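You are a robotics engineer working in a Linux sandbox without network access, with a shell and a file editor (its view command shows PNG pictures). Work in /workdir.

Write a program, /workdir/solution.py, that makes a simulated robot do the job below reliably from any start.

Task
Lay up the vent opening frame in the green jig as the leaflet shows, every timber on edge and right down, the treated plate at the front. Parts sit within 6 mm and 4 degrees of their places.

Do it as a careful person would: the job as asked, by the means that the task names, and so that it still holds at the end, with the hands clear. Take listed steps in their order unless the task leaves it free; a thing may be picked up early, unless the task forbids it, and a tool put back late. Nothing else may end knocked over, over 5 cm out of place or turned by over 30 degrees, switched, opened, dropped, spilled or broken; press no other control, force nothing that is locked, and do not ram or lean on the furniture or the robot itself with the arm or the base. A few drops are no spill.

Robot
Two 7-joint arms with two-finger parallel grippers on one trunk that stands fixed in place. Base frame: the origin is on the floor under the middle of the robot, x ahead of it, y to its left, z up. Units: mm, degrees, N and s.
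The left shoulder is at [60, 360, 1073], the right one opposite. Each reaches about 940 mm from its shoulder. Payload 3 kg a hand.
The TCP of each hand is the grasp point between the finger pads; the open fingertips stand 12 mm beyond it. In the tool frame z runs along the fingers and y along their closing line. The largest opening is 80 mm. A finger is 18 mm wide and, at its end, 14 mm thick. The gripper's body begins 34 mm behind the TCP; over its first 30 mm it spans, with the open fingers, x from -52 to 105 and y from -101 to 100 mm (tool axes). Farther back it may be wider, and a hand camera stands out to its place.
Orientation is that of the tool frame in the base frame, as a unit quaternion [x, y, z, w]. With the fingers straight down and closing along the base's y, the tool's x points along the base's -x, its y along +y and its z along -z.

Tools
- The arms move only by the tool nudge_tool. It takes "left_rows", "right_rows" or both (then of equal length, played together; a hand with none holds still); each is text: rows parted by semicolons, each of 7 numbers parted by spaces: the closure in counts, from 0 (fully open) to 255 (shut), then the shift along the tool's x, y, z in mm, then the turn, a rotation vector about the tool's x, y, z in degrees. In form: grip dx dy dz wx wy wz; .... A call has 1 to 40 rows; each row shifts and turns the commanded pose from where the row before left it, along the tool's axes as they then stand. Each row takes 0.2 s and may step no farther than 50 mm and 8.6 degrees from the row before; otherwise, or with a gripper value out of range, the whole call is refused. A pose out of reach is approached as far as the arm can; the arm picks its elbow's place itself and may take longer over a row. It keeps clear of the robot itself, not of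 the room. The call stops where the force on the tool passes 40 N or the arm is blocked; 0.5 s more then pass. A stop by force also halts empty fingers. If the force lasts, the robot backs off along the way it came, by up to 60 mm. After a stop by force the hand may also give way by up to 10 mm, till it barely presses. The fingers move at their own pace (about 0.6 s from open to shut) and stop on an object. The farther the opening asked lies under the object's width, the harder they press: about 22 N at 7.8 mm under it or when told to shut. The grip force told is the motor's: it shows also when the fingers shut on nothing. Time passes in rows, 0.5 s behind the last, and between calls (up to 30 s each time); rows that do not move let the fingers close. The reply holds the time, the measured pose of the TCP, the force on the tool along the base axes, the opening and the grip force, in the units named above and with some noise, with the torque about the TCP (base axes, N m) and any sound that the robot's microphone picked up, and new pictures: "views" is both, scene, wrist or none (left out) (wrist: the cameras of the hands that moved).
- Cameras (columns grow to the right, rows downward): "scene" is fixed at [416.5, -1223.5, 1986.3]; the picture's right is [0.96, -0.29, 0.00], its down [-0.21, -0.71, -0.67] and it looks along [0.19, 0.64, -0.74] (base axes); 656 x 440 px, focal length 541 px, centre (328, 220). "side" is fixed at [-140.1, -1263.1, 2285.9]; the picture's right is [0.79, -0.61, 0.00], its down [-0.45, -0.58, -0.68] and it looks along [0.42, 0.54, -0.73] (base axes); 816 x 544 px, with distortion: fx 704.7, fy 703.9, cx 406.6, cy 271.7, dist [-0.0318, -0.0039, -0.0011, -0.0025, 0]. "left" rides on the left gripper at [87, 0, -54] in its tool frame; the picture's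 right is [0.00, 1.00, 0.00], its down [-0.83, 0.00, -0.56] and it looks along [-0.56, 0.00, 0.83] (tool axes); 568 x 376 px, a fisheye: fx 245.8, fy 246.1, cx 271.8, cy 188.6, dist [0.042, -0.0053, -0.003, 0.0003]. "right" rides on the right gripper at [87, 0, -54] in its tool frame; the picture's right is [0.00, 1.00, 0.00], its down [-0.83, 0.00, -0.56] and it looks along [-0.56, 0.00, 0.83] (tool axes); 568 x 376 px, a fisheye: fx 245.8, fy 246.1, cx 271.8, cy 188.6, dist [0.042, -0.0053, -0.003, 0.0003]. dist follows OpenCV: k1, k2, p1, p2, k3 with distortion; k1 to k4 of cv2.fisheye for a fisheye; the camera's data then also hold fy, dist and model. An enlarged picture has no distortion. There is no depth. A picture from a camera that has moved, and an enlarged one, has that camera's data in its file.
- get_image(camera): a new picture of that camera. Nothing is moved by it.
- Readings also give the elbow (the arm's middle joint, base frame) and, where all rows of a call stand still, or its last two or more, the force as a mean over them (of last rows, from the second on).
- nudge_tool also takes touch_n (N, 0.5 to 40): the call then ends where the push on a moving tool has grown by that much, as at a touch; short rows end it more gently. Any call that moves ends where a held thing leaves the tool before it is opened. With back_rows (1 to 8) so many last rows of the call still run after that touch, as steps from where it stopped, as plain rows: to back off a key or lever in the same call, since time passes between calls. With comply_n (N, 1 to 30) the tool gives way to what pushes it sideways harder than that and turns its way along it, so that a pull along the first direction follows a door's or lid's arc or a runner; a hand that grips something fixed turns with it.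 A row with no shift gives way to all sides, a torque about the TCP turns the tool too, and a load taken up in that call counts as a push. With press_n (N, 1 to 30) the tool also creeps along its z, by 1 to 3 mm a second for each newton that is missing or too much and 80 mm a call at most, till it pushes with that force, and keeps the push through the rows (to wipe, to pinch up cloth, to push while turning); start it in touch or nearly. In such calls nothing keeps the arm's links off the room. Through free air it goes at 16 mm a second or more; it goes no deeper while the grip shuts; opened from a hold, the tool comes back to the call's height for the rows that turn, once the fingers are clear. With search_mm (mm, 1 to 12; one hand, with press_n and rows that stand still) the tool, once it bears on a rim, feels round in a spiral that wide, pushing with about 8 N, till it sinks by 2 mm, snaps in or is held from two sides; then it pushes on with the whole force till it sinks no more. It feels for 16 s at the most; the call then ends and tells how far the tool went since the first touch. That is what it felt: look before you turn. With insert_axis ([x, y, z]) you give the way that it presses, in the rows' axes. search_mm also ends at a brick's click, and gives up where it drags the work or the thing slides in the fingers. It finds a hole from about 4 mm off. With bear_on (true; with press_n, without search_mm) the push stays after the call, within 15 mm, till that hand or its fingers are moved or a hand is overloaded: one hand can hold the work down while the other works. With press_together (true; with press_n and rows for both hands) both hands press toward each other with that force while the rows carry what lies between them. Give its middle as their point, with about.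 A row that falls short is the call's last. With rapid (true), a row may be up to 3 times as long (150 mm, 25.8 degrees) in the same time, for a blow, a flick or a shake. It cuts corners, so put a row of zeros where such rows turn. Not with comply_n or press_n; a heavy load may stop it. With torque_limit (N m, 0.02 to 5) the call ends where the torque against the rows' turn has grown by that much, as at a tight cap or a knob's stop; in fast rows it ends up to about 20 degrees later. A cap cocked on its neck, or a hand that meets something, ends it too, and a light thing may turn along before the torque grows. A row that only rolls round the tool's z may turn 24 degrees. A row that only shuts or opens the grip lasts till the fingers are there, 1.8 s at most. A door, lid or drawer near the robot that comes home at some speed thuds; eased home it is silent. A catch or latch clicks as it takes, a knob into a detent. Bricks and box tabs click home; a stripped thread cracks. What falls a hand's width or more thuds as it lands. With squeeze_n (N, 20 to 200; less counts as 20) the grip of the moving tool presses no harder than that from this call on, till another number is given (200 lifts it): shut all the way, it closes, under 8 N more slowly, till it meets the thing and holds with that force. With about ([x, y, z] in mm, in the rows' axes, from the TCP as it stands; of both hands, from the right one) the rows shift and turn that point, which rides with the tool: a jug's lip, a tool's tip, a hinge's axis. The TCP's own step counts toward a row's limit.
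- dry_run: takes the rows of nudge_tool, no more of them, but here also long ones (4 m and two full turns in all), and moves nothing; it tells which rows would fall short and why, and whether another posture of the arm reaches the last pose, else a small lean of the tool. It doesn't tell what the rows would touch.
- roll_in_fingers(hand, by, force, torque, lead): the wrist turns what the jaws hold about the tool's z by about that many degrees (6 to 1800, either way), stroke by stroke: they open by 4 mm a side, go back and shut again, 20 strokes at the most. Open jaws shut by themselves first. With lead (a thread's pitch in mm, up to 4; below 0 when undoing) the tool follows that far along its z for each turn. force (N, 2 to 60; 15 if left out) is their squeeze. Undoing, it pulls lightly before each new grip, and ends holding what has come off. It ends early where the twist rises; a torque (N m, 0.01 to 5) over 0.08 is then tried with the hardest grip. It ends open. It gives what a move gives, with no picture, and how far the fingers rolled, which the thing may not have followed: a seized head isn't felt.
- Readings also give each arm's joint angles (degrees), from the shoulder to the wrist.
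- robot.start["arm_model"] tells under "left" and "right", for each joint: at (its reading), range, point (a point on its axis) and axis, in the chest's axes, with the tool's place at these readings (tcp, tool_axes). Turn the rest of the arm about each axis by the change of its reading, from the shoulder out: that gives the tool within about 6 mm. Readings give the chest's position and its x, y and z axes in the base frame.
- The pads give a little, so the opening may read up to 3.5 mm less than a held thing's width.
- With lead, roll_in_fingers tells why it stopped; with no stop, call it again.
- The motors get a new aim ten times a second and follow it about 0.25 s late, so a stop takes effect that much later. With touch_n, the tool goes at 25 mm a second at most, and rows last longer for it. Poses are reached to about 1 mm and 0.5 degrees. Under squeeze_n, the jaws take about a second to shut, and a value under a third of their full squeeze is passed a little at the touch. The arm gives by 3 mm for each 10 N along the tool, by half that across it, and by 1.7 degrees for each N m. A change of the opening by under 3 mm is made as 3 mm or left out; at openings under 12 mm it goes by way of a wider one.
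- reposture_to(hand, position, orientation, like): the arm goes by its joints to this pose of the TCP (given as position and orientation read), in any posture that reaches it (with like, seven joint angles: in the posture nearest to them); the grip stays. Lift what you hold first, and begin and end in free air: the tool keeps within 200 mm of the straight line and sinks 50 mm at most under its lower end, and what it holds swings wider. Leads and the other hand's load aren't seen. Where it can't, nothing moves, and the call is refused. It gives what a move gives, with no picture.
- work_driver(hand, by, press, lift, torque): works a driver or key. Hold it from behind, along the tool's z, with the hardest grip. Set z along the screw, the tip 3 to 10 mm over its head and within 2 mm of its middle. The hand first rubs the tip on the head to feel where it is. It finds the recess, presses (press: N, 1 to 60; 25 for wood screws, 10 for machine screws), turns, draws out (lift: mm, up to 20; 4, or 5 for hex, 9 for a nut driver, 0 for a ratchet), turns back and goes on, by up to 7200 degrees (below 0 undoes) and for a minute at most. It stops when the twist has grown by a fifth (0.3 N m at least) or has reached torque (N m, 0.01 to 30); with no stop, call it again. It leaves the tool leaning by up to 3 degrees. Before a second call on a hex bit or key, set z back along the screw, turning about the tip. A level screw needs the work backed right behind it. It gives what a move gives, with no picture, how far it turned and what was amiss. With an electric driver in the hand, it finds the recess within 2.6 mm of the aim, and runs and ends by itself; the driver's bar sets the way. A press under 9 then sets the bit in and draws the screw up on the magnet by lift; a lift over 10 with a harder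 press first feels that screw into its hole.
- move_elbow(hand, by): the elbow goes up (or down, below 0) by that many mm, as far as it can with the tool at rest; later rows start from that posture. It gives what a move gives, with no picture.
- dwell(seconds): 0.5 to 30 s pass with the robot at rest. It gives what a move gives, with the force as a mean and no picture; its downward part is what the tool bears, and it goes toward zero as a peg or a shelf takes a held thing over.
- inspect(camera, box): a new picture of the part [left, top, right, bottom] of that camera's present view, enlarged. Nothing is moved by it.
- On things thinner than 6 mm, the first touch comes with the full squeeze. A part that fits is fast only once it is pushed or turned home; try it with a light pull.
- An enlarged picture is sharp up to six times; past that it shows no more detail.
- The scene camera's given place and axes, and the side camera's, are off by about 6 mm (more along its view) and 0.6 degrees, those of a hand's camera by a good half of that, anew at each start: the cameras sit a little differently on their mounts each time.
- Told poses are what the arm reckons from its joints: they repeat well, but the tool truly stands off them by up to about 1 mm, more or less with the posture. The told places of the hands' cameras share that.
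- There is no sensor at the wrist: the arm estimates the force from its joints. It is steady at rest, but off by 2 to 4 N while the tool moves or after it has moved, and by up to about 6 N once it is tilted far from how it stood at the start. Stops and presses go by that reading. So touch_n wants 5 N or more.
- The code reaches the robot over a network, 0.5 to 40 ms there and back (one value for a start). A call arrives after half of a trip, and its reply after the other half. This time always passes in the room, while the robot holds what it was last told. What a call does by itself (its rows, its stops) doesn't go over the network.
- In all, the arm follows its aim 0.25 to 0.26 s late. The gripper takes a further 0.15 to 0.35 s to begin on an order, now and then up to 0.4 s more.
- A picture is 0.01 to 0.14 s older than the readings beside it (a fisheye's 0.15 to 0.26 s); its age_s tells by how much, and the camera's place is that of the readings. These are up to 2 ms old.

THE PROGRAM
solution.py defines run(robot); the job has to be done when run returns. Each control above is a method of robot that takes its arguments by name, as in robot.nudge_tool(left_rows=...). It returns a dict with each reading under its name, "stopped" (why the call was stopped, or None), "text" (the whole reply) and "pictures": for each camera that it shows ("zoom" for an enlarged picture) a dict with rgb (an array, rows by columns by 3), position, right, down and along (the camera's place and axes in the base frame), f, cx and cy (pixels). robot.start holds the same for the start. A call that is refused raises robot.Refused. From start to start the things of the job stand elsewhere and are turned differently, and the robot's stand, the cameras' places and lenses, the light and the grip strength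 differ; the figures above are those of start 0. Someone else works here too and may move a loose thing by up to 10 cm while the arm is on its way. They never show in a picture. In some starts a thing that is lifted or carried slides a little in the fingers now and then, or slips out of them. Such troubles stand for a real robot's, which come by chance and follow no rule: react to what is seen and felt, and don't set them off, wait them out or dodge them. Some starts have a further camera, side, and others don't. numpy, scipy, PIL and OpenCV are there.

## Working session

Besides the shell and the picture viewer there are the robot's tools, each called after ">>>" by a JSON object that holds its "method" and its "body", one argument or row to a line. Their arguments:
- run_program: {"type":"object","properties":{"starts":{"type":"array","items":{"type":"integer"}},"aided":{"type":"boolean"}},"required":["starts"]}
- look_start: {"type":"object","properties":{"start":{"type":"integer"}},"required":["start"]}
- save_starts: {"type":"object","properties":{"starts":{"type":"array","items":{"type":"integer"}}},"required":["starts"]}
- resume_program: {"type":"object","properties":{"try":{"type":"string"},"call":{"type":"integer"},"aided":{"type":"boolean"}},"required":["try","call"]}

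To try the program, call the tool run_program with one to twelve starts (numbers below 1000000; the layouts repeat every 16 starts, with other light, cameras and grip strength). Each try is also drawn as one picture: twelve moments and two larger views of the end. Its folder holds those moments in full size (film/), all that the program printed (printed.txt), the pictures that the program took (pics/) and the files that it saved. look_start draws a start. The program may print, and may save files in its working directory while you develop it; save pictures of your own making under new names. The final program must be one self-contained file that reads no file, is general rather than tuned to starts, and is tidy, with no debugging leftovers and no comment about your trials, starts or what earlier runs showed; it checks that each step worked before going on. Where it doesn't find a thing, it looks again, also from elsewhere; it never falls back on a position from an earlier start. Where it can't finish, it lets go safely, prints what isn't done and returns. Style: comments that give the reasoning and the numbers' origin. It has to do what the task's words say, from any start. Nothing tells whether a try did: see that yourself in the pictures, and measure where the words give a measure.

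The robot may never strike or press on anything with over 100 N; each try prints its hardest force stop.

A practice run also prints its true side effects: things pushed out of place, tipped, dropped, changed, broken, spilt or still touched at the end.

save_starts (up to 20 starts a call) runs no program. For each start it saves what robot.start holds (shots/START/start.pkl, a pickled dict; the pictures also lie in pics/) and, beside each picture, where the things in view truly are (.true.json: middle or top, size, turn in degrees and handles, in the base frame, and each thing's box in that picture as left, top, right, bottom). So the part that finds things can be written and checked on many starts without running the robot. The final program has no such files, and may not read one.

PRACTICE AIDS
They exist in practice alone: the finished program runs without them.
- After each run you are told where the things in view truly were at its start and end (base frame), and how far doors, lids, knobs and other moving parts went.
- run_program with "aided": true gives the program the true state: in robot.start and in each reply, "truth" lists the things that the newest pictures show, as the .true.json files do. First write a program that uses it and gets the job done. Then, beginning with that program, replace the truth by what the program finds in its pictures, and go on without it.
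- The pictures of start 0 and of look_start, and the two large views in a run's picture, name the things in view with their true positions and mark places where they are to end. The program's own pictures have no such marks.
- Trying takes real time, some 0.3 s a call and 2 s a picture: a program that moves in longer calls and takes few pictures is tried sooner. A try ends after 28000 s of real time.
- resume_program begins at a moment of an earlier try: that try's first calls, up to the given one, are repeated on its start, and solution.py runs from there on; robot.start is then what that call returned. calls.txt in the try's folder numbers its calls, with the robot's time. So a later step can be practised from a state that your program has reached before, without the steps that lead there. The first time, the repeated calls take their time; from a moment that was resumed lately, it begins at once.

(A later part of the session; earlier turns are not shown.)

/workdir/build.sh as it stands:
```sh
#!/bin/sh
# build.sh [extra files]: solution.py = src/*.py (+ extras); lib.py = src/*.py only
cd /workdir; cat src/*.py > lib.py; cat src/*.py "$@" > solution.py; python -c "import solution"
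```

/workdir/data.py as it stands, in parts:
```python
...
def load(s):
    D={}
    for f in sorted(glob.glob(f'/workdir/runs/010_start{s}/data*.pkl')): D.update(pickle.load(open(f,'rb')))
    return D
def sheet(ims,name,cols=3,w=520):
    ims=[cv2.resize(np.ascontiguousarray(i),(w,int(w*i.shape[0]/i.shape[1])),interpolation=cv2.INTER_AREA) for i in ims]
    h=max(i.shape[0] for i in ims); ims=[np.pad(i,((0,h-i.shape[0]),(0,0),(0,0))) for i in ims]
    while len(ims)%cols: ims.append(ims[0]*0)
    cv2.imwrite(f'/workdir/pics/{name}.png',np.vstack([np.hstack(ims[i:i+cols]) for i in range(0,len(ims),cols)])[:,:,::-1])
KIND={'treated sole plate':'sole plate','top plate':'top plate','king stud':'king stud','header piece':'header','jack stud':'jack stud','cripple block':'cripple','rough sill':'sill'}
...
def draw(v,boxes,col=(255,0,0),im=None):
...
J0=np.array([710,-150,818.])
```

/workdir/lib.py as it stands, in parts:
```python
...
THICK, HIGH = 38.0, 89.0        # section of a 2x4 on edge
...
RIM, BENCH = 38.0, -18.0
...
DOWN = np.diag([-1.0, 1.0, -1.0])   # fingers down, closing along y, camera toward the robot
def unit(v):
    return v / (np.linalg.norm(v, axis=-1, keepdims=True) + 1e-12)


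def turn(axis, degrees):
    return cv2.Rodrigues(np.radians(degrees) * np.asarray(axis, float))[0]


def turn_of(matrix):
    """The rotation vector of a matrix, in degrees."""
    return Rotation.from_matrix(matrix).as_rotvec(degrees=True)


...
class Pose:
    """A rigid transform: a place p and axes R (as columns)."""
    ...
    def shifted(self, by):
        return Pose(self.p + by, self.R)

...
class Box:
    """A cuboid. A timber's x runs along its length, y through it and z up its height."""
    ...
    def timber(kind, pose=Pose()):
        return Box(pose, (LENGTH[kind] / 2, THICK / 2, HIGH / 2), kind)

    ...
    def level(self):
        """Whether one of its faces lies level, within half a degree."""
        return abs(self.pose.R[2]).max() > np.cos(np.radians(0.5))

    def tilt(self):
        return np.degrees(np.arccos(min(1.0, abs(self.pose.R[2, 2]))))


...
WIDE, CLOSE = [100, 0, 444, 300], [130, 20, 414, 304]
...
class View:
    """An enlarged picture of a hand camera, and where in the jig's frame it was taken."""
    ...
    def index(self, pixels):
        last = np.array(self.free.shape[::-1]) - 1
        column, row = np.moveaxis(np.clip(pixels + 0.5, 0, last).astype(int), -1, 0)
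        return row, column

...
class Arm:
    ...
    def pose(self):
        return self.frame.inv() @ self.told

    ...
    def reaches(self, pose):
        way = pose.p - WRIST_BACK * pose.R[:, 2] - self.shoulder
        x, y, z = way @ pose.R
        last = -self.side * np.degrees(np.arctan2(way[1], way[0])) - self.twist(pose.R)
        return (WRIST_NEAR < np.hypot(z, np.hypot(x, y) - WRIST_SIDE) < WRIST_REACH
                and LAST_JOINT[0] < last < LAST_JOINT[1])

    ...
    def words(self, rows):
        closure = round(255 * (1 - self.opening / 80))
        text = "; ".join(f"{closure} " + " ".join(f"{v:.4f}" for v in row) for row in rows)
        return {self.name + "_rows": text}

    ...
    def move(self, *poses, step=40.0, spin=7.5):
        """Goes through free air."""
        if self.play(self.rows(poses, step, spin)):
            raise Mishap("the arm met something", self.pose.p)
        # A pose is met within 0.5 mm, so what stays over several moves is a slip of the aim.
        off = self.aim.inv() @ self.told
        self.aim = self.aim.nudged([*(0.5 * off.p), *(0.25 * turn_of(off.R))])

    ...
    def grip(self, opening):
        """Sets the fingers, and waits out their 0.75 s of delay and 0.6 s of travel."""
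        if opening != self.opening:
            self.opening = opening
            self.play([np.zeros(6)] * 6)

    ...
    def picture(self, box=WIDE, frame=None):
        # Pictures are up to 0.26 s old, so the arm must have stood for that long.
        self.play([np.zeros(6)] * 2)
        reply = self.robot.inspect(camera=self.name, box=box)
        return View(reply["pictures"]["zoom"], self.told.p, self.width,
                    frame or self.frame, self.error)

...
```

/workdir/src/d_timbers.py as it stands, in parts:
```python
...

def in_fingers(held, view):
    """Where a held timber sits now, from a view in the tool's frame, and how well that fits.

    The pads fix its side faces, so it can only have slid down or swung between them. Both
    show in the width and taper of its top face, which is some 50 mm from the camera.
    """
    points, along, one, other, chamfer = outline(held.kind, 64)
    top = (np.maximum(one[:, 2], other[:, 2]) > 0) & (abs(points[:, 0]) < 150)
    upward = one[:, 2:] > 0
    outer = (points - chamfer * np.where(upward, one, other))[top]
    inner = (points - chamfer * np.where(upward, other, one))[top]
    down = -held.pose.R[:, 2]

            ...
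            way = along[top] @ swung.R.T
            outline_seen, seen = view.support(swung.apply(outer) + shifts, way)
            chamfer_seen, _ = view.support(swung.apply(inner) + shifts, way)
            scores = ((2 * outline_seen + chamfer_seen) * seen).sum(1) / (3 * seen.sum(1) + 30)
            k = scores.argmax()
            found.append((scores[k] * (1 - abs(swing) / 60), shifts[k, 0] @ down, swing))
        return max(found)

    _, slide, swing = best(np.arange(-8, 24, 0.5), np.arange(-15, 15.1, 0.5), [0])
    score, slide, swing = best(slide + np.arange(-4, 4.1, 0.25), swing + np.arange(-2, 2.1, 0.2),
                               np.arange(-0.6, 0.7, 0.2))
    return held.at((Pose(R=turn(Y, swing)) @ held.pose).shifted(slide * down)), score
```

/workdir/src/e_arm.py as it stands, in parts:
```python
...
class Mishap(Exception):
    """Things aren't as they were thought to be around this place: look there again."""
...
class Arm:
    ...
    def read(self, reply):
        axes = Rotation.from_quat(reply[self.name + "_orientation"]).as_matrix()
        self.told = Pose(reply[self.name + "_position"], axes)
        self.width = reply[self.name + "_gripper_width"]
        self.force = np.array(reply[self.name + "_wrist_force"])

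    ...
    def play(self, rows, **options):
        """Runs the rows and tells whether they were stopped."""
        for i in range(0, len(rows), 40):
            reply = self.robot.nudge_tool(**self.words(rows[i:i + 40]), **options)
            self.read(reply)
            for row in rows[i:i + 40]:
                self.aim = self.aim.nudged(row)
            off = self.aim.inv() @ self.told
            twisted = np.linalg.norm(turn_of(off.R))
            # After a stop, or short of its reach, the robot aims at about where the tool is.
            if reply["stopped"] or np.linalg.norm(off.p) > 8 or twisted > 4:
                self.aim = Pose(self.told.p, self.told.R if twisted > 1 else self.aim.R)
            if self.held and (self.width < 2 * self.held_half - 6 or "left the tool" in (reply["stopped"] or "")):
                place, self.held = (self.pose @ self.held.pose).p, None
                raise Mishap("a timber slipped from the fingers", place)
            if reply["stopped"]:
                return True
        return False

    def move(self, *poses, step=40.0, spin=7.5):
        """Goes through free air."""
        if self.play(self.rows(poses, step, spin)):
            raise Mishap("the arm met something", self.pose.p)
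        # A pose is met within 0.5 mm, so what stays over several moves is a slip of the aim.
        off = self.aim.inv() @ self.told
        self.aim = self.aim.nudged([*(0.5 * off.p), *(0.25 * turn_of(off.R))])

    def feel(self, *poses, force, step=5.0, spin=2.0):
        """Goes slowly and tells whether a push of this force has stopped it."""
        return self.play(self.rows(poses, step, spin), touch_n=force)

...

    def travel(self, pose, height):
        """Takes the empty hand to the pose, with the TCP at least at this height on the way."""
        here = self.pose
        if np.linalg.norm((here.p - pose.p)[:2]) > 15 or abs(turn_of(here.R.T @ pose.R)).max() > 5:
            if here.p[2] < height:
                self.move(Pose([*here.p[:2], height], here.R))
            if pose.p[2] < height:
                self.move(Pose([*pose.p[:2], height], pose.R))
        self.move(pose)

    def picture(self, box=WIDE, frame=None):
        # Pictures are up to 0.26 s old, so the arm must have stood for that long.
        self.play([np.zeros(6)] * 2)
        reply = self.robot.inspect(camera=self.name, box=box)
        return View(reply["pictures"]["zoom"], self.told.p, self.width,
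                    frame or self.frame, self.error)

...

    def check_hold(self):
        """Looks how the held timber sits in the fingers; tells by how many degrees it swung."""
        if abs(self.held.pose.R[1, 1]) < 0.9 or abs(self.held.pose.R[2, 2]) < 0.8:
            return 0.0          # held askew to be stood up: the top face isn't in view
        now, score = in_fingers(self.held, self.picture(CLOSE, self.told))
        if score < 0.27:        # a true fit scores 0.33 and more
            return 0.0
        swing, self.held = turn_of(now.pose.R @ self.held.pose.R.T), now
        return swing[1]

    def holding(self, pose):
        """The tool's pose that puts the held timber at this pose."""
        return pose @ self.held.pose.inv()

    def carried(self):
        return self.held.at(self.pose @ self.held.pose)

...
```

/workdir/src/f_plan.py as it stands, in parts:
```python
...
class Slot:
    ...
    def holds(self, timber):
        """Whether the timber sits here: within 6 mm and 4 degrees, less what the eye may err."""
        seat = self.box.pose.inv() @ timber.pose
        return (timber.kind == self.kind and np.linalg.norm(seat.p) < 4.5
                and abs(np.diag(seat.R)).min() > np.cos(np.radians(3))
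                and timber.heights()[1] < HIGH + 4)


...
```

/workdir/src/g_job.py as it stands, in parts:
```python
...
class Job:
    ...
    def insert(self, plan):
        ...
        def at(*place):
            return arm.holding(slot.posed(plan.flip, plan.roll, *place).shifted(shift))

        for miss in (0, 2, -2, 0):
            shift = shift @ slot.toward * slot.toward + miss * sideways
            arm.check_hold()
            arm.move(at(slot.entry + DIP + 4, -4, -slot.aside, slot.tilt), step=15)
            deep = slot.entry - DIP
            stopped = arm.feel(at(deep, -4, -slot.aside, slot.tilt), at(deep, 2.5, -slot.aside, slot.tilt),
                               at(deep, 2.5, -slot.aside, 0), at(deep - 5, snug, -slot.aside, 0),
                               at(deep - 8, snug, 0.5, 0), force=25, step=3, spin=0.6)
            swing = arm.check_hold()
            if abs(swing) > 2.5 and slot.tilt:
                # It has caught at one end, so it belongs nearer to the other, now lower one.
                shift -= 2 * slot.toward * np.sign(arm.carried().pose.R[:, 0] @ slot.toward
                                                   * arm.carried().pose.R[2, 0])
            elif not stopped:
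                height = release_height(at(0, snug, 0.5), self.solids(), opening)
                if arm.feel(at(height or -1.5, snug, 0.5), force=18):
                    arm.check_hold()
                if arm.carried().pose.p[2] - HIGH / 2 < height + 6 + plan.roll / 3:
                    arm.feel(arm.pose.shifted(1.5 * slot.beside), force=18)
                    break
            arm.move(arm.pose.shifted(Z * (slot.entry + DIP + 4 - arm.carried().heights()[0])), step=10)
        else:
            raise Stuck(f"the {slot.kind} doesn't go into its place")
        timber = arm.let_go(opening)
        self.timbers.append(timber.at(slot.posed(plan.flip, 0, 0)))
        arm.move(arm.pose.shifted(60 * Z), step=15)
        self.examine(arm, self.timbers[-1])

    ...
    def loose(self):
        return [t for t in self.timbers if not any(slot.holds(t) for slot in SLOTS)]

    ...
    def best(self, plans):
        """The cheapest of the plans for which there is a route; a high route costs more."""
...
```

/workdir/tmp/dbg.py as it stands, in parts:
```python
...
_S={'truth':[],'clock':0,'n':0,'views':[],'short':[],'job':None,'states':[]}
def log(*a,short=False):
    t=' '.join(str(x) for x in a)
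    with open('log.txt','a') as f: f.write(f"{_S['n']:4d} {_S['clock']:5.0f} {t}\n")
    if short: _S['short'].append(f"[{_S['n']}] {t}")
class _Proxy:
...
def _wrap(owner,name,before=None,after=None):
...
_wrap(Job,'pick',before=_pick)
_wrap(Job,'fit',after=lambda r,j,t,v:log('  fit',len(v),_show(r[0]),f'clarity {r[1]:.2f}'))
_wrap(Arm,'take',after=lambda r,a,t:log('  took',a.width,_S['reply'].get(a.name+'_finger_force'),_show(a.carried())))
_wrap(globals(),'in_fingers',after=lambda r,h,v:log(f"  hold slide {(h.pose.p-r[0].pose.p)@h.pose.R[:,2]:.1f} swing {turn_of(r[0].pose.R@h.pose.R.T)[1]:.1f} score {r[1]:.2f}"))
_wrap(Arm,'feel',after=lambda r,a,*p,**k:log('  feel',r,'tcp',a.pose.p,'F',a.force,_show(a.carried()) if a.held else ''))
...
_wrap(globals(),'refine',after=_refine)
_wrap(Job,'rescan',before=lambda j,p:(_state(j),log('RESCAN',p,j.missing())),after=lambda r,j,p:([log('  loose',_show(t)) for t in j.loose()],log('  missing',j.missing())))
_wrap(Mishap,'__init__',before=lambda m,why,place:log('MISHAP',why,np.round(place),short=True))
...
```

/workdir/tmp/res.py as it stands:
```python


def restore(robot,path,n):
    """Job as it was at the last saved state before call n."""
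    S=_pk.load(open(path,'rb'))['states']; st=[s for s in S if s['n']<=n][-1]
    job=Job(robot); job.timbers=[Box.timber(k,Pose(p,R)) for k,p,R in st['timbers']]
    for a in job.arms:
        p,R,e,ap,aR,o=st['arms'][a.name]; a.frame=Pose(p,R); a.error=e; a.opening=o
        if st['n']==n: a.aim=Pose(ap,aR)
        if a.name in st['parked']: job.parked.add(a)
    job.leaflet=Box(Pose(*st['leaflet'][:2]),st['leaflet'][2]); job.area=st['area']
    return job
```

>>> {"method": "resume_program", "body": {
  "try": "011_start0",
  "call": 491,
  "aided": true
}}

```text
start 0: the program ran to its end; ended at 855 s after 22 calls; force stops 0; side effects: none; picture: runs/015_start0/film.png
truly, at the start (base frame, mm): treated sole plate middle [708.0, 263.0, 844.0], turned -3.0 degrees; top plate middle [742.0, -558.0, 844.0], turned -3.0 degrees; king stud middle [598.0, 178.0, 844.0], turned 6.0 degrees; king stud middle [819.0, -467.0, 844.0], turned 2.0 degrees; header piece middle [763.0, 344.0, 844.0], turned 3.0 degrees; header piece middle [740.0, -649.0, 844.0], turned 1.0 degrees; jack stud middle [610.0, 456.0, 844.0], turned -19.0 degrees; jack stud middle [834.0, 454.0, 844.0], turned 11.0 degrees; cripple block middle [798.0, 178.0, 844.0], turned 1.0 degrees; cripple block middle [599.0, -474.0, 844.0], turned -1.0 degrees; cripple block middle [508.0, -478.0, 844.0], turned 17.0 degrees; rough sill middle [778.0, -730.0, 844.0], turned -4.0 degrees
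truly, at the end (base frame, mm): treated sole plate middle [548.0, -150.0, 862.0], turned -90.0 degrees; top plate middle [874.0, -149.0, 862.0], turned -90.0 degrees; king stud middle [711.0, 73.0, 862.0], turned 0.0 degrees; king stud middle [711.0, -372.0, 862.0], turned 0.0 degrees; header piece middle [797.0, -150.0, 862.0], turned 90.0 degrees; header piece middle [835.0, -150.0, 862.0], turned 90.0 degrees; jack stud middle [670.0, 35.0, 862.0], turned 0.0 degrees; jack stud middle [670.0, -334.0, 862.0], turned 0.0 degrees; cripple block middle [798.0, 178.0, 844.0], turned 1.0 degrees; cripple block middle [602.0, -149.0, 862.0], turned 0.0 degrees; cripple block middle [602.0, -296.0, 862.0], turned 0.0 degrees; rough sill middle [778.0, -730.0, 844.0], turned -4.0 degrees
regrip [-109.9 -400.    75.9] [ 1.5 -0.4 -0.8] 37.5 [([598.0, -551.0, 845.0], 2, 1.0)]
slot [-105.8 -143.4  139.7] [ 1.   0.  -2.4] 37.5 [([603.0, -294.0, 909.0], 2, 1.0)]
False
low [-105.5 -143.3  125.4] [ 0.9 -0.6 -0.4] 37.5 [([603.0, -294.0, 894.0], 2, 1.0)]
False
low [-105.3 -143.4  117.5] [ 1.2 -0.2 -0.1] 37.5 [([603.0, -294.0, 886.0], 2, 1.0)]
False
low [-105.5 -142.8  111.5] [2.  0.  0.2] 37.5 [([603.0, -294.0, 880.0], 2, 1.0)]
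False
low [-105.7 -143.6  107.2] [ 1.5  0.2 -0.3] 37.5 [([603.0, -294.0, 876.0], 2, 1.0)]
False
low [-105.3 -143.8  103. ] [ 0.9  0.2 -0.5] 37.5 [([603.0, -295.0, 872.0], 2, 1.0)]
open [-105.5 -143.7  102.8] [1.  1.1 1.2] 48.6 [([602.0, -296.0, 862.0], 0, 0.0)]
```

```bash
cd /workdir; cat > tmp/x.py <<'E'
def run(robot):
    robot=_Proxy(robot); job=restore(robot,'/workdir/runs/011_start0/dbg.pkl',491); a=job.arms[0]
    def me(): return [x for x in _S['truth'] if 'crip' in x['name'] and -250<x['centre'][1]<-50]
    def st(t): print(t,a.pose.p,[(x['centre'],x['tilt'],x['yaw']) for x in me()])
    a.opening=0
    a.move(a.pose.shifted((1,1,100)),step=15); P=Pose((-110,-400,BENCH+77),DOWN)
    a.move(P.shifted(140*Z)); a.move(P.shifted(2*Z)); a.grip(60); a.move(P.shifted(140*Z))
    a.move(Pose((-108,0,200),DOWN)); a.picture()
    for h,dx in ((14,2),(18,2),(22,2),(26,2),(26,0),(30,2),(26,6)):
        x=me()[0]
        if x['tilt']>3: return
        Q=Pose((x['centre'][0]-711,x['centre'][1]+149.7,77),DOWN)
        a.move(Q); a.grip(0); a.move(Pose((-108+dx,0,77+h),DOWN),step=10); st(f'h{h}')
        a.grip(48); st('  open')
E
./build.sh tmp/dbg.py tmp/res.py tmp/x.py
```

```text
(no output)
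```

>>> {"method": "resume_program", "body": {
  "try": "011_start0",
  "call": 491,
  "aided": true
}}

```text
start 0: the program ran to its end; ended at 879 s after 36 calls; force stops 0; side effects: none; picture: runs/016_start0/film.png
truly, at the start (base frame, mm): treated sole plate middle [708.0, 263.0, 844.0], turned -3.0 degrees; top plate middle [742.0, -558.0, 844.0], turned -3.0 degrees; king stud middle [598.0, 178.0, 844.0], turned 6.0 degrees; king stud middle [819.0, -467.0, 844.0], turned 2.0 degrees; header piece middle [763.0, 344.0, 844.0], turned 3.0 degrees; header piece middle [740.0, -649.0, 844.0], turned 1.0 degrees; jack stud middle [610.0, 456.0, 844.0], turned -19.0 degrees; jack stud middle [834.0, 454.0, 844.0], turned 11.0 degrees; cripple block middle [798.0, 178.0, 844.0], turned 1.0 degrees; cripple block middle [599.0, -474.0, 844.0], turned -1.0 degrees; cripple block middle [508.0, -478.0, 844.0], turned 17.0 degrees; rough sill middle [778.0, -730.0, 844.0], turned -4.0 degrees
truly, at the end (base frame, mm): treated sole plate middle [548.0, -150.0, 862.0], turned -90.0 degrees; top plate middle [874.0, -149.0, 862.0], turned -90.0 degrees; king stud middle [711.0, 73.0, 862.0], turned 0.0 degrees; king stud middle [711.0, -372.0, 862.0], turned 0.0 degrees; header piece middle [797.0, -150.0, 862.0], turned 90.0 degrees; header piece middle [835.0, -150.0, 862.0], turned 90.0 degrees; jack stud middle [671.0, 35.0, 862.0], turned 0.0 degrees; jack stud middle [671.0, -334.0, 862.0], turned 0.0 degrees; cripple block middle [798.0, 178.0, 844.0], turned 1.0 degrees; cripple block middle [608.0, -150.0, 862.0], turned -1.0 degrees; cripple block middle [598.0, -552.0, 844.0], turned 1.0 degrees; rough sill middle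 [778.0, -730.0, 844.0], turned -4.0 degrees
h14 [-105.6   -0.5   91.2] [([605.0, -150.0, 877.0], 0, 0.0)]
  open [-105.5   -0.5   91.2] [([606.0, -150.0, 862.0], 0, 0.0)]
h18 [-105.6    0.4   95. ] [([605.0, -149.0, 880.0], 0, 0.0)]
  open [-105.5    0.3   94.7] [([605.0, -149.0, 862.0], 0, 0.0)]
h22 [-106.6   -0.1   99.1] [([604.0, -150.0, 885.0], 0, 0.0)]
  open [-106.6   -0.1   99.1] [([604.0, -150.0, 862.0], 0, 0.0)]
h26 [-105.9   -0.4  102.9] [([605.0, -150.0, 889.0], 0, 0.0)]
  open [-105.9   -0.1  103. ] [([607.0, -150.0, 862.0], 0, 0.0)]
h26 [-107.6    0.2  103.2] [([603.0, -149.0, 888.0], 0, 0.0)]
  open [-108.1    0.1  102.7] [([604.0, -150.0, 862.0], 0, 0.0)]
h30 [-106.9   -0.   107.2] [([604.0, -150.0, 893.0], 0, 0.0)]
  open [-106.3   -0.1  107. ] [([605.0, -150.0, 862.0], 0, 0.0)]
h26 [-101.4    0.8  103. ] [([611.0, -149.0, 889.0], 0, 0.0)]
  open [-101.5   -0.1  103.2] [([608.0, -150.0, 862.0], 0, -1.0)]
```

```bash
cd /workdir; cat > tmp/x.py <<'E'
def run(robot):
    robot=_Proxy(robot); job=restore(robot,'/workdir/runs/011_start0/dbg.pkl',491); a=job.arms[0]
    def st(t): print(t,a.pose.p,a.force,[(x['centre'],x['tilt'],x['yaw']) for x in _S['truth'] if 'crip' in x['name'] and x['centre'][1]<100])
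    a.opening=0
    a.move(Pose((-107.5,-144,103.5),turn(Y,-4)@DOWN),step=10); st('A')
    a.grip(48); st('open')
    a.move(a.pose.shifted(60*Z)); a.move(Pose((-108,0,200),DOWN)); a.picture()
    a.move(Pose((-108.5,0.7,77+8),DOWN)); a.grip(0); a.move(Pose((-106,0.7,200),DOWN)); a.move(Pose((-106,144,200),DOWN)); a.picture()
    a.move(Pose((-106,144,103),DOWN),step=10); st('B'); a.grip(48); st('open')
E
./build.sh tmp/dbg.py tmp/res.py tmp/x.py
```

```text
(no output)
```

>>> {"method": "resume_program", "body": {
  "try": "011_start0",
  "call": 491,
  "aided": true
}}

```text
start 0: the program ran to its end; ended at 837 s after 14 calls; force stops 0; side effects: none; picture: runs/017_start0/film.png
truly, at the start (base frame, mm): treated sole plate middle [708.0, 263.0, 844.0], turned -3.0 degrees; top plate middle [742.0, -558.0, 844.0], turned -3.0 degrees; king stud middle [598.0, 178.0, 844.0], turned 6.0 degrees; king stud middle [819.0, -467.0, 844.0], turned 2.0 degrees; header piece middle [763.0, 344.0, 844.0], turned 3.0 degrees; header piece middle [740.0, -649.0, 844.0], turned 1.0 degrees; jack stud middle [610.0, 456.0, 844.0], turned -19.0 degrees; jack stud middle [834.0, 454.0, 844.0], turned 11.0 degrees; cripple block middle [798.0, 178.0, 844.0], turned 1.0 degrees; cripple block middle [599.0, -474.0, 844.0], turned -1.0 degrees; cripple block middle [508.0, -478.0, 844.0], turned 17.0 degrees; rough sill middle [778.0, -730.0, 844.0], turned -4.0 degrees
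truly, at the end (base frame, mm): treated sole plate middle [548.0, -150.0, 862.0], turned -90.0 degrees; top plate middle [874.0, -149.0, 862.0], turned -90.0 degrees; king stud middle [711.0, 73.0, 862.0], turned 0.0 degrees; king stud middle [711.0, -372.0, 862.0], turned 0.0 degrees; header piece middle [797.0, -150.0, 862.0], turned 90.0 degrees; header piece middle [835.0, -150.0, 862.0], turned 90.0 degrees; jack stud middle [670.0, 35.0, 862.0], turned 0.0 degrees; jack stud middle [671.0, -335.0, 862.0], turned 0.0 degrees; cripple block middle [798.0, 178.0, 844.0], turned 1.0 degrees; cripple block middle [606.0, -4.0, 862.0], turned 0.0 degrees; cripple block middle [603.0, -296.0, 862.0], turned 0.0 degrees; rough sill middle [778.0, -730.0, 844.0], turned -4.0 degrees
A [-107.9 -145.5  103.4] [ 1.6  0.8 -0.9] [([602.0, -149.0, 862.0], 0, 0.0), ([606.0, -296.0, 889.0], 4, 0.0)]
open [-107.6 -144.5  103.6] [2.2 1.2 0. ] [([602.0, -149.0, 862.0], 0, 0.0), ([603.0, -296.0, 862.0], 0, 0.0)]
B [-106.2  144.5  101.9] [ 1.7 -0.7 -0.4] [([604.0, -5.0, 880.0], 0, 0.0), ([603.0, -296.0, 862.0], 0, 0.0)]
open [-106.1  144.5  102.1] [ 1.6 -1.   0.7] [([606.0, -4.0, 862.0], 0, 0.0), ([603.0, -296.0, 862.0], 0, 0.0)]
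```

```bash
cd /workdir; cat > rv.py <<'E'
# rebuild the Views of a debug run
import pickle,glob,numpy as np,cv2,lib
from data import sheet,draw,KIND,J0
class Run:
    def __init__(s,d):
        s.d=d if '/' in d else 'runs/'+d; D=pickle.load(open(s.d+'/dbg.pkl','rb')); s.views,s.states=D['views'],D['states']
        s.files=sorted(glob.glob(s.d+'/pics/*_zoom.png'),key=lambda f:int(f.split('/')[-1].split('_')[0])); assert len(s.files)==len(s.views),(len(s.files),len(s.views))
    def view(s,i):
        d=s.views[i]; pic=dict(d['meta'],rgb=cv2.imread(s.files[i])[:,:,::-1].copy())
        v=lib.View(pic,d['tcp'],d['opening'],lib.Pose(*d['frame']),d['error']); v.rgb=pic['rgb']; v.n=d['n']; v.stack=d['stack']; v.truth=d['truth']; return v
    def between(s,a,b): return [s.view(i) for i,d in enumerate(s.views) if a<=d['n']<=b]
    def tagged(s,t): return [s.view(i) for i,d in enumerate(s.views) if t in d['stack']]
    def timbers(s,n):
        st=[x for x in s.states if x['n']<=n][-1]; return [lib.Box.timber(k,lib.Pose(p,R)) for k,p,R in st['timbers']]
def label(im,t): cv2.putText(im,str(t),(5,25),0,0.9,(255,255,0),2); return im
if __name__=='__main__':
    import sys
    r=Run(sys.argv[1]); a,b=int(sys.argv[2]),int(sys.argv[3]); V=r.between(a,b); T=r.timbers(int(sys.argv[4])) if len(sys.argv)>4 else []
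    sheet([label(draw(v,T),f'{v.n} {v.camera.p.round()}') for v in V],'a',min(len(V),4),420 if len(V)>3 else 540)
E
./build.sh; python rv.py 011_start0 137 184 199
```

```text
(no output)
```

View /workdir/pics/a.png

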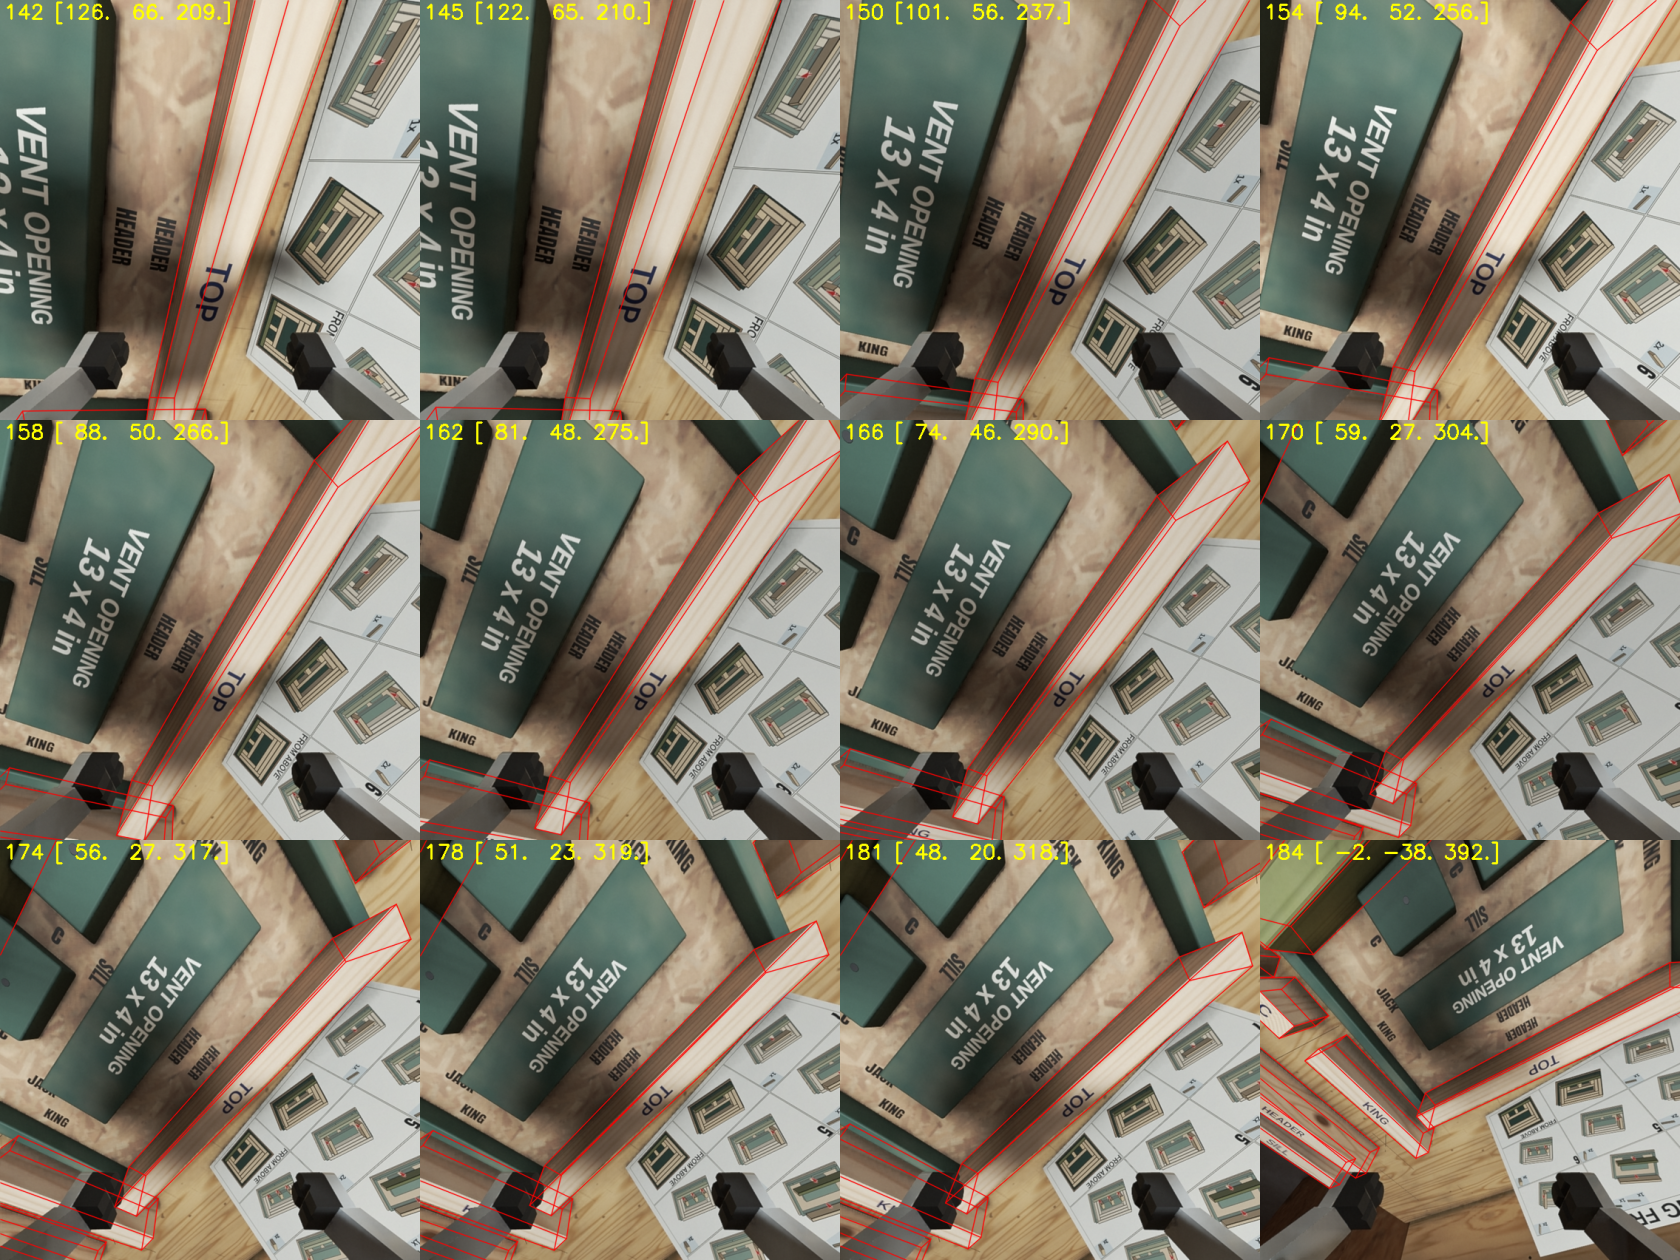

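```bash
cd /workdir; sed -n 135,147p runs/011_start0/calls.txt | tr '\n' ';'; cat > tmp/x.py <<'E'
def run(robot):
    robot=_Proxy(robot); job=restore(robot,'/workdir/runs/011_start0/dbg.pkl',137); a=job.arms[0]
    a.opening=75
    print(robot.start['right_joint angles'],a.pose.p,a.reaches(a.pose))
    for tgt in (a.pose.shifted(60*Z),Pose((60,0,280),turn(Z,90)@DOWN),Pose((0,0,280),turn(Z,90)@DOWN)):
        rows=a.rows([tgt],15,7.5)
        print('DRY',robot.dry_run(**a.words(rows)))
        a.move(tgt,step=15); r=_S['reply']; log(r['text']); print(len(rows),a.reaches(tgt),tgt.p,a.pose.p,r['stopped'],r['right_joint angles'])
E
./build.sh tmp/dbg.py tmp/res.py tmp/x.py
```

```text
135 213.4 s nudge_tool;136 214.5 s nudge_tool;137 216.6 s nudge_tool;138 218.3 s nudge_tool;139 219.1 s nudge_tool;140 220.4 s nudge_tool;141 221.3 s nudge_tool;142 221.3 s inspect;143 222.2 s nudge_tool;144 223.1 s nudge_tool;145 223.1 s inspect;146 224.2 s nudge_tool;147 225.6 s nudge_tool;
```

>>> {"method": "resume_program", "body": {
  "try": "011_start0",
  "call": 137
}}

```text
start 0: the program ran to its end; ended at 225 s after 6 calls; force stops 0; side effects: none; picture: runs/018_start0/film.png
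truly, at the start (base frame, mm): treated sole plate middle [708.0, 263.0, 844.0], turned -3.0 degrees; top plate middle [742.0, -558.0, 844.0], turned -3.0 degrees; king stud middle [598.0, 178.0, 844.0], turned 6.0 degrees; king stud middle [819.0, -467.0, 844.0], turned 2.0 degrees; header piece middle [763.0, 344.0, 844.0], turned 3.0 degrees; header piece middle [740.0, -649.0, 844.0], turned 1.0 degrees; jack stud middle [610.0, 456.0, 844.0], turned -19.0 degrees; jack stud middle [834.0, 454.0, 844.0], turned 11.0 degrees; cripple block middle [798.0, 178.0, 844.0], turned 1.0 degrees; cripple block middle [599.0, -474.0, 844.0], turned -1.0 degrees; cripple block middle [508.0, -478.0, 844.0], turned 17.0 degrees; rough sill middle [778.0, -730.0, 844.0], turned -4.0 degrees
truly, at the end (base frame, mm): treated sole plate middle [548.0, -150.0, 862.0], turned -90.0 degrees; top plate middle [874.0, -149.0, 862.0], turned -90.0 degrees; king stud middle [598.0, 178.0, 844.0], turned 6.0 degrees; king stud middle [819.0, -467.0, 844.0], turned 2.0 degrees; header piece middle [763.0, 344.0, 844.0], turned 3.0 degrees; header piece middle [740.0, -649.0, 844.0], turned 1.0 degrees; jack stud middle [610.0, 456.0, 844.0], turned -19.0 degrees; jack stud middle [834.0, 454.0, 844.0], turned 11.0 degrees; cripple block middle [798.0, 178.0, 844.0], turned 1.0 degrees; cripple block middle [599.0, -474.0, 844.0], turned -1.0 degrees; cripple block middle [508.0, -478.0, 844.0], turned 17.0 degrees; rough sill middle [778.0, -730.0, 844.0], turned -4.0 degrees; leaflet middle [1063.0, -85.0, 933.0], turned -84.0 degrees
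[9.2, 63.3, 8.7, 48.8, -0.1, 57.5, 101.7] [152.9   1.2  73. ] True
DRY {'stopped': None, 'text': 'every row is in reach', 'every row is in reach': '', 'pictures': {}}
6 True [152.9   1.2 133. ] [152.7   1.2 133. ] None [9.4, 59.7, 8.4, 46.3, 0.2, 63.5, 102.1]
DRY {'stopped': None, 'text': 'right hand would fall short: row 7, 9, 11 (row 7: the arm is stretched; short by 3.0 mm and 4.0 degrees; another posture of the arm reaches the last pose)', 'right hand would fall short': 'row 7, 9, 11 (row 7: the arm is stretched; short by 3.0 mm and 4.0 degrees; another posture of the arm reaches the last pose)', 'pictures': {}}
26 True [ 60.   0. 280.] [129.5   0.8 166.4] None [9.7, 69.0, 13.1, 22.7, -2.7, 85.9, 62.3]
DRY {'stopped': None, 'text': 'every row is in reach', 'every row is in reach': '', 'pictures': {}}
21 True [  0.   0. 280.] [ -0.1  -0.6 280. ] None [-6.4, 27.0, 31.4, 81.2, -13.9, 75.7, -64.6]
```

```bash
cd /workdir; cat runs/018_start0/log.txt | cut -c1-700; cat runs/018_start0/printed.txt | cut -c1-900
```

```text
   2   218 clock: 218.3
left_position: [471.8, 589.8, 1200.1]
left_orientation: [0.002, 1.0, 0.0, -0.001]
left_wrist_force: [-0.3, -0.2, 0.5]
left_moment: [-0.05, -0.04, 0.05]
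left_gripper_width: 48.0
left_finger_force: 0.2
left_joint angles: [-37.3, -16.3, 7.1, 117.2, 2.0, 79.1, -31.1]
left_elbow: [58.0, 346.0, 1399.0]
right_position: [863.8, -148.4, 951.3]
right_orientation: [0.698, 0.707, 0.114, -0.006]
right_wrist_force: [1.0, -0.8, -0.1]
right_moment: [0.24, 0.39, 0.0]
right_gripper_width: 75.0
right_finger_force: 0.1
right_joint angles: [9.4, 59.7, 8.4, 46.3, 0.2, 63.5, 102.1]
right_elbow: [368.0, -297.0, 1161.8]
right joints allow a turn about the tool's z of: [20.0, -320.0]
chest position: [0.0, -0.2, 1073.0]
chest axes: [[1.0, 0.0, 0.0], [0.0, 1.0, 0.0], [0.0, 0.0, 1.0]]
   4   220 clock: 220.3
left_position: [472.0, 589.8, 1200.1]
left_orientation: [0.002, 1.0, 0.0, -0.001]
left_wrist_force: [1.5, 0.4, -0.2]
left_moment: [-0.05, 0.15, 0.02]
left_gripper_width: 48.0
left_finger_force: 0.1
left_joint angles: [-37.3, -16.3, 7.1, 117.2, 2.0, 79.1, -31.1]
left_elbow: [58.0, 346.0, 1399.0]
right_position: [840.6, -148.8, 984.7]
right_orientation: [0.406, 0.91, 0.081, -0.031]
right_wrist_force: [2.1, -0.4, 0.2]
right_moment: [0.15, 0.33, 0.03]
right_gripper_width: 75.0
right_finger_force: 0.0
right_joint angles: [9.7, 69.0, 13.1, 22.7, -2.7, 85.9, 62.3]
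right_elbow: [375.9, -286.8, 1110.9]
right hand out of reach, approached as far as the arm can: row 7 (row 7: the arm is stretched; short by 3.0 mm and 4.0 degrees)
right joints allow a turn about the tool's z of: [60.0, -270.0]
chest position: [0.1, -0.2, 1073.0]
chest axes: [[1.0, 0.0, -0.0001], [0.0, 1.0, 0.0], [0.0001, 0.0, 1.0]]
   6   225 clock: 225.0
left_position: [471.8, 589.7, 1200.2]
left_orientation: [0.002, 1.0, 0.0, -0.001]
left_wrist_force: [0.0, -0.6, 0.8]
left_moment: [0.0, 0.0, 0.0]
left_gripper_width: 48.0
left_finger_force: 0.1
left_joint angles: [-37.3, -16.3, 7.1, 117.1, 2.0, 79.1, -31.1]
left_elbow: [58.0, 346.0, 1399.0]
right_position: [711.0, -150.3, 1098.3]
right_orientation: [0.708, -0.706, -0.002, -0.001]
right_wrist_force: [1.5, -0.7, 1.8]
right_moment: [0.1, 0.18, 0.16]
right_gripper_width: 75.0
right_finger_force: 0.0
right_joint angles: [-6.4, 27.0, 31.4, 81.2, -13.9, 75.7, -64.6]
right_elbow: [269.8, -339.9, 1322.1]
right joints allow a turn about the tool's z of: [190.0, -160.0]
chest position: [-0.1, -0.3, 1073.0]
chest axes: [[1.0, 0.0, 0.0], [0.0, 1.0, 0.0001], [0.0, -0.0001, 1.0]]
[9.2, 63.3, 8.7, 48.8, -0.1, 57.5, 101.7] [152.9   1.2  73. ] True
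DRY {'stopped': None, 'text': 'every row is in reach', 'every row is in reach': '', 'pictures': {}}
6 True [152.9   1.2 133. ] [152.7   1.2 133. ] None [9.4, 59.7, 8.4, 46.3, 0.2, 63.5, 102.1]
DRY {'stopped': None, 'text': 'right hand would fall short: row 7, 9, 11 (row 7: the arm is stretched; short by 3.0 mm and 4.0 degrees; another posture of the arm reaches the last pose)', 'right hand would fall short': 'row 7, 9, 11 (row 7: the arm is stretched; short by 3.0 mm and 4.0 degrees; another posture of the arm reaches the last pose)', 'pictures': {}}
26 True [ 60.   0. 280.] [129.5   0.8 166.4] None [9.7, 69.0, 13.1, 22.7, -2.7, 85.9, 62.3]
DRY {'stopped': None, 'text': 'every row is in reach', 'every row is in reach': '', 'pictures': {}}
21 True [  0.   0. 280.] [ -0.1  -0.6 280. ] None [-6.4, 27.0, 31.4, 81.2, -13.9, 75.7, -64.6]
```

```bash
cd /workdir; python - <<'E'
p='src/e_arm.py'; s=open(p).read()
s=s.replace('''            # After a stop, or short of its reach, the robot aims at about where the tool is.
            if reply["stopped"] or np.linalg.norm(off.p) > 8 or twisted > 4:
''','''            # A stop, or a row out of reach, ends the call and leaves the aim about at the tool.
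            stopped = reply["stopped"] or "out of reach" in reply["text"]
            if stopped or np.linalg.norm(off.p) > 8 or twisted > 4:
''')
s=s.replace('''            if reply["stopped"]:
                return True
''','''            if stopped:
                return True
''')
s=s.replace('raise Mishap("the arm met something", self.pose.p)','raise Mishap("the arm was held up", self.pose.p)')
a=s.index('    def travel('); b=s.index('    def picture(')
s=s[:a]+'''    def drawn_in(self, pose):
        """The pose, moved toward the shoulder as far as it takes to come within reach."""
        inward = unit((self.shoulder - pose.p) * (1, 1, 0))
        return next(filter(self.reaches, (pose.shifted(d * inward) for d in range(0, 400, 10))), pose)

    def travel(self, pose, height):
        """Takes the empty hand to the pose, with the TCP at least at this height on the way."""
        here = self.pose
        if np.linalg.norm((here.p - pose.p)[:2]) < 15 and abs(turn_of(here.R.T @ pose.R)).max() < 5:
            return self.move(pose)
        up, over = (p.shifted(Z * max(height - p.p[2], 0)) for p in (here, pose))
        if here.p[2] < height:
            self.move(self.drawn_in(up))
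        self.move(*(self.drawn_in(self.between(up, over, part)) for part in np.linspace(0.1, 1, 10)))
        if pose.p[2] < height:
            self.move(pose)

'''+s[b:]
a=s.index('    def check_hold('); b=s.index('    def holding(')
s=s[:a]+'''    def check_hold(self, pushed=False):
        """Looks how the held timber sits in the fingers; tells by how many degrees it swung."""
        if abs(self.held.pose.R[1, 1]) < 0.9 or abs(self.held.pose.R[2, 2]) < 0.8:
            return 0.0          # held askew to be stood up: the top face isn't in view
        now, score = in_fingers(self.held, self.picture(CLOSE, self.told), pushed)
        swing = turn_of(now.pose.R @ self.held.pose.R.T)[1]
        # A true fit scores 0.3 and more, and errs by up to 1.5 mm and 1 degree.
        if score < 0.25 or (abs(swing) < 1.2 and np.linalg.norm(now.pose.p - self.held.pose.p) < 2):
            return 0.0
        self.held = now
        return swing

'''+s[b:]
open(p,'w').write(s)

p='src/d_timbers.py'; s=open(p).read()
s=s.replace("def in_fingers(held, view):","def in_fingers(held, view, pushed):")
s=s.replace("""so it can only have slid down or swung between them. Both
    show in the width and taper of its top face, which is some 50 mm from the camera.""","""so it can only have swung between them, or slid down, or
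    up if it was pushed. This shows in the width and taper of its top face, which is some
    50 mm from the camera.""")
s=s.replace("best(np.arange(-8, 24, 0.5),","best(np.arange(-8 if pushed else -1, 24, 0.5),")
s=s.replace("best(slide + np.arange(-4, 4.1, 0.25),","best(slide + np.arange(-2, 2.1, 0.25),")
open(p,'w').write(s)

p='src/f_plan.py'; s=open(p).read()
s=s.replace("np.linalg.norm(seat.p) < 4.5","np.linalg.norm(seat.p) < 5")
open(p,'w').write(s)

p='src/g_job.py'; s=open(p).read()
s=s.replace("            swing = arm.check_hold()\n","            swing = arm.check_hold(stopped)\n")
s=s.replace('''                if arm.feel(at(height or -1.5, snug, 0.5), force=18):
                    arm.check_hold()
                if arm.carried().pose.p[2] - HIGH / 2 < height + 6 + plan.roll / 3:
                    arm.feel(arm.pose.shifted(1.5 * slot.beside), force=18)
                    break
''','''                last = at(height or -1.5, snug, 0.5)
                if snug and height:
                    # Let go upright beside a stud, a cripple topples away from the sole plate.
                    last = at(height - 2, -3.5, 0, 4)
                if arm.feel(last, force=18):
                    arm.check_hold(True)
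                if arm.carried().pose.p[2] - HIGH / 2 < height + 6 + plan.roll / 3:
                    break
''')
open(p,'w').write(s)
p='tmp/dbg.py'; s=open(p).read()
s=s.replace("lambda r,h,v:log(f\"  hold","lambda r,h,v,*a:log(f\"  hold")
s=s.replace("for t in j.loose()],","for t in j.loose() if not t.level() or t.tilt()>1 or t.pose.p[2]>28 or not any(k==t.kind and np.linalg.norm(p-t.pose.p)<3 for k,p,R in _S['states'][-1]['timbers'])],")
s=s.replace("            snd=","            if 'out of reach' in r.get('text',''): log('   SHORT',[l for l in r['text'].split('\\n') if 'out of reach' in l][0][-90:],short=True)\n            snd=")
s=s.replace("_wrap(Job,'fit',after=lambda r,j,t,v:log(","_wrap(Job,'fit',after=lambda r,j,t,v:(len(v)<5 or r[1]<0.5) and log(")
open(p,'w').write(s)
E
./build.sh tmp/dbg.py
```

```text
(no output)
```

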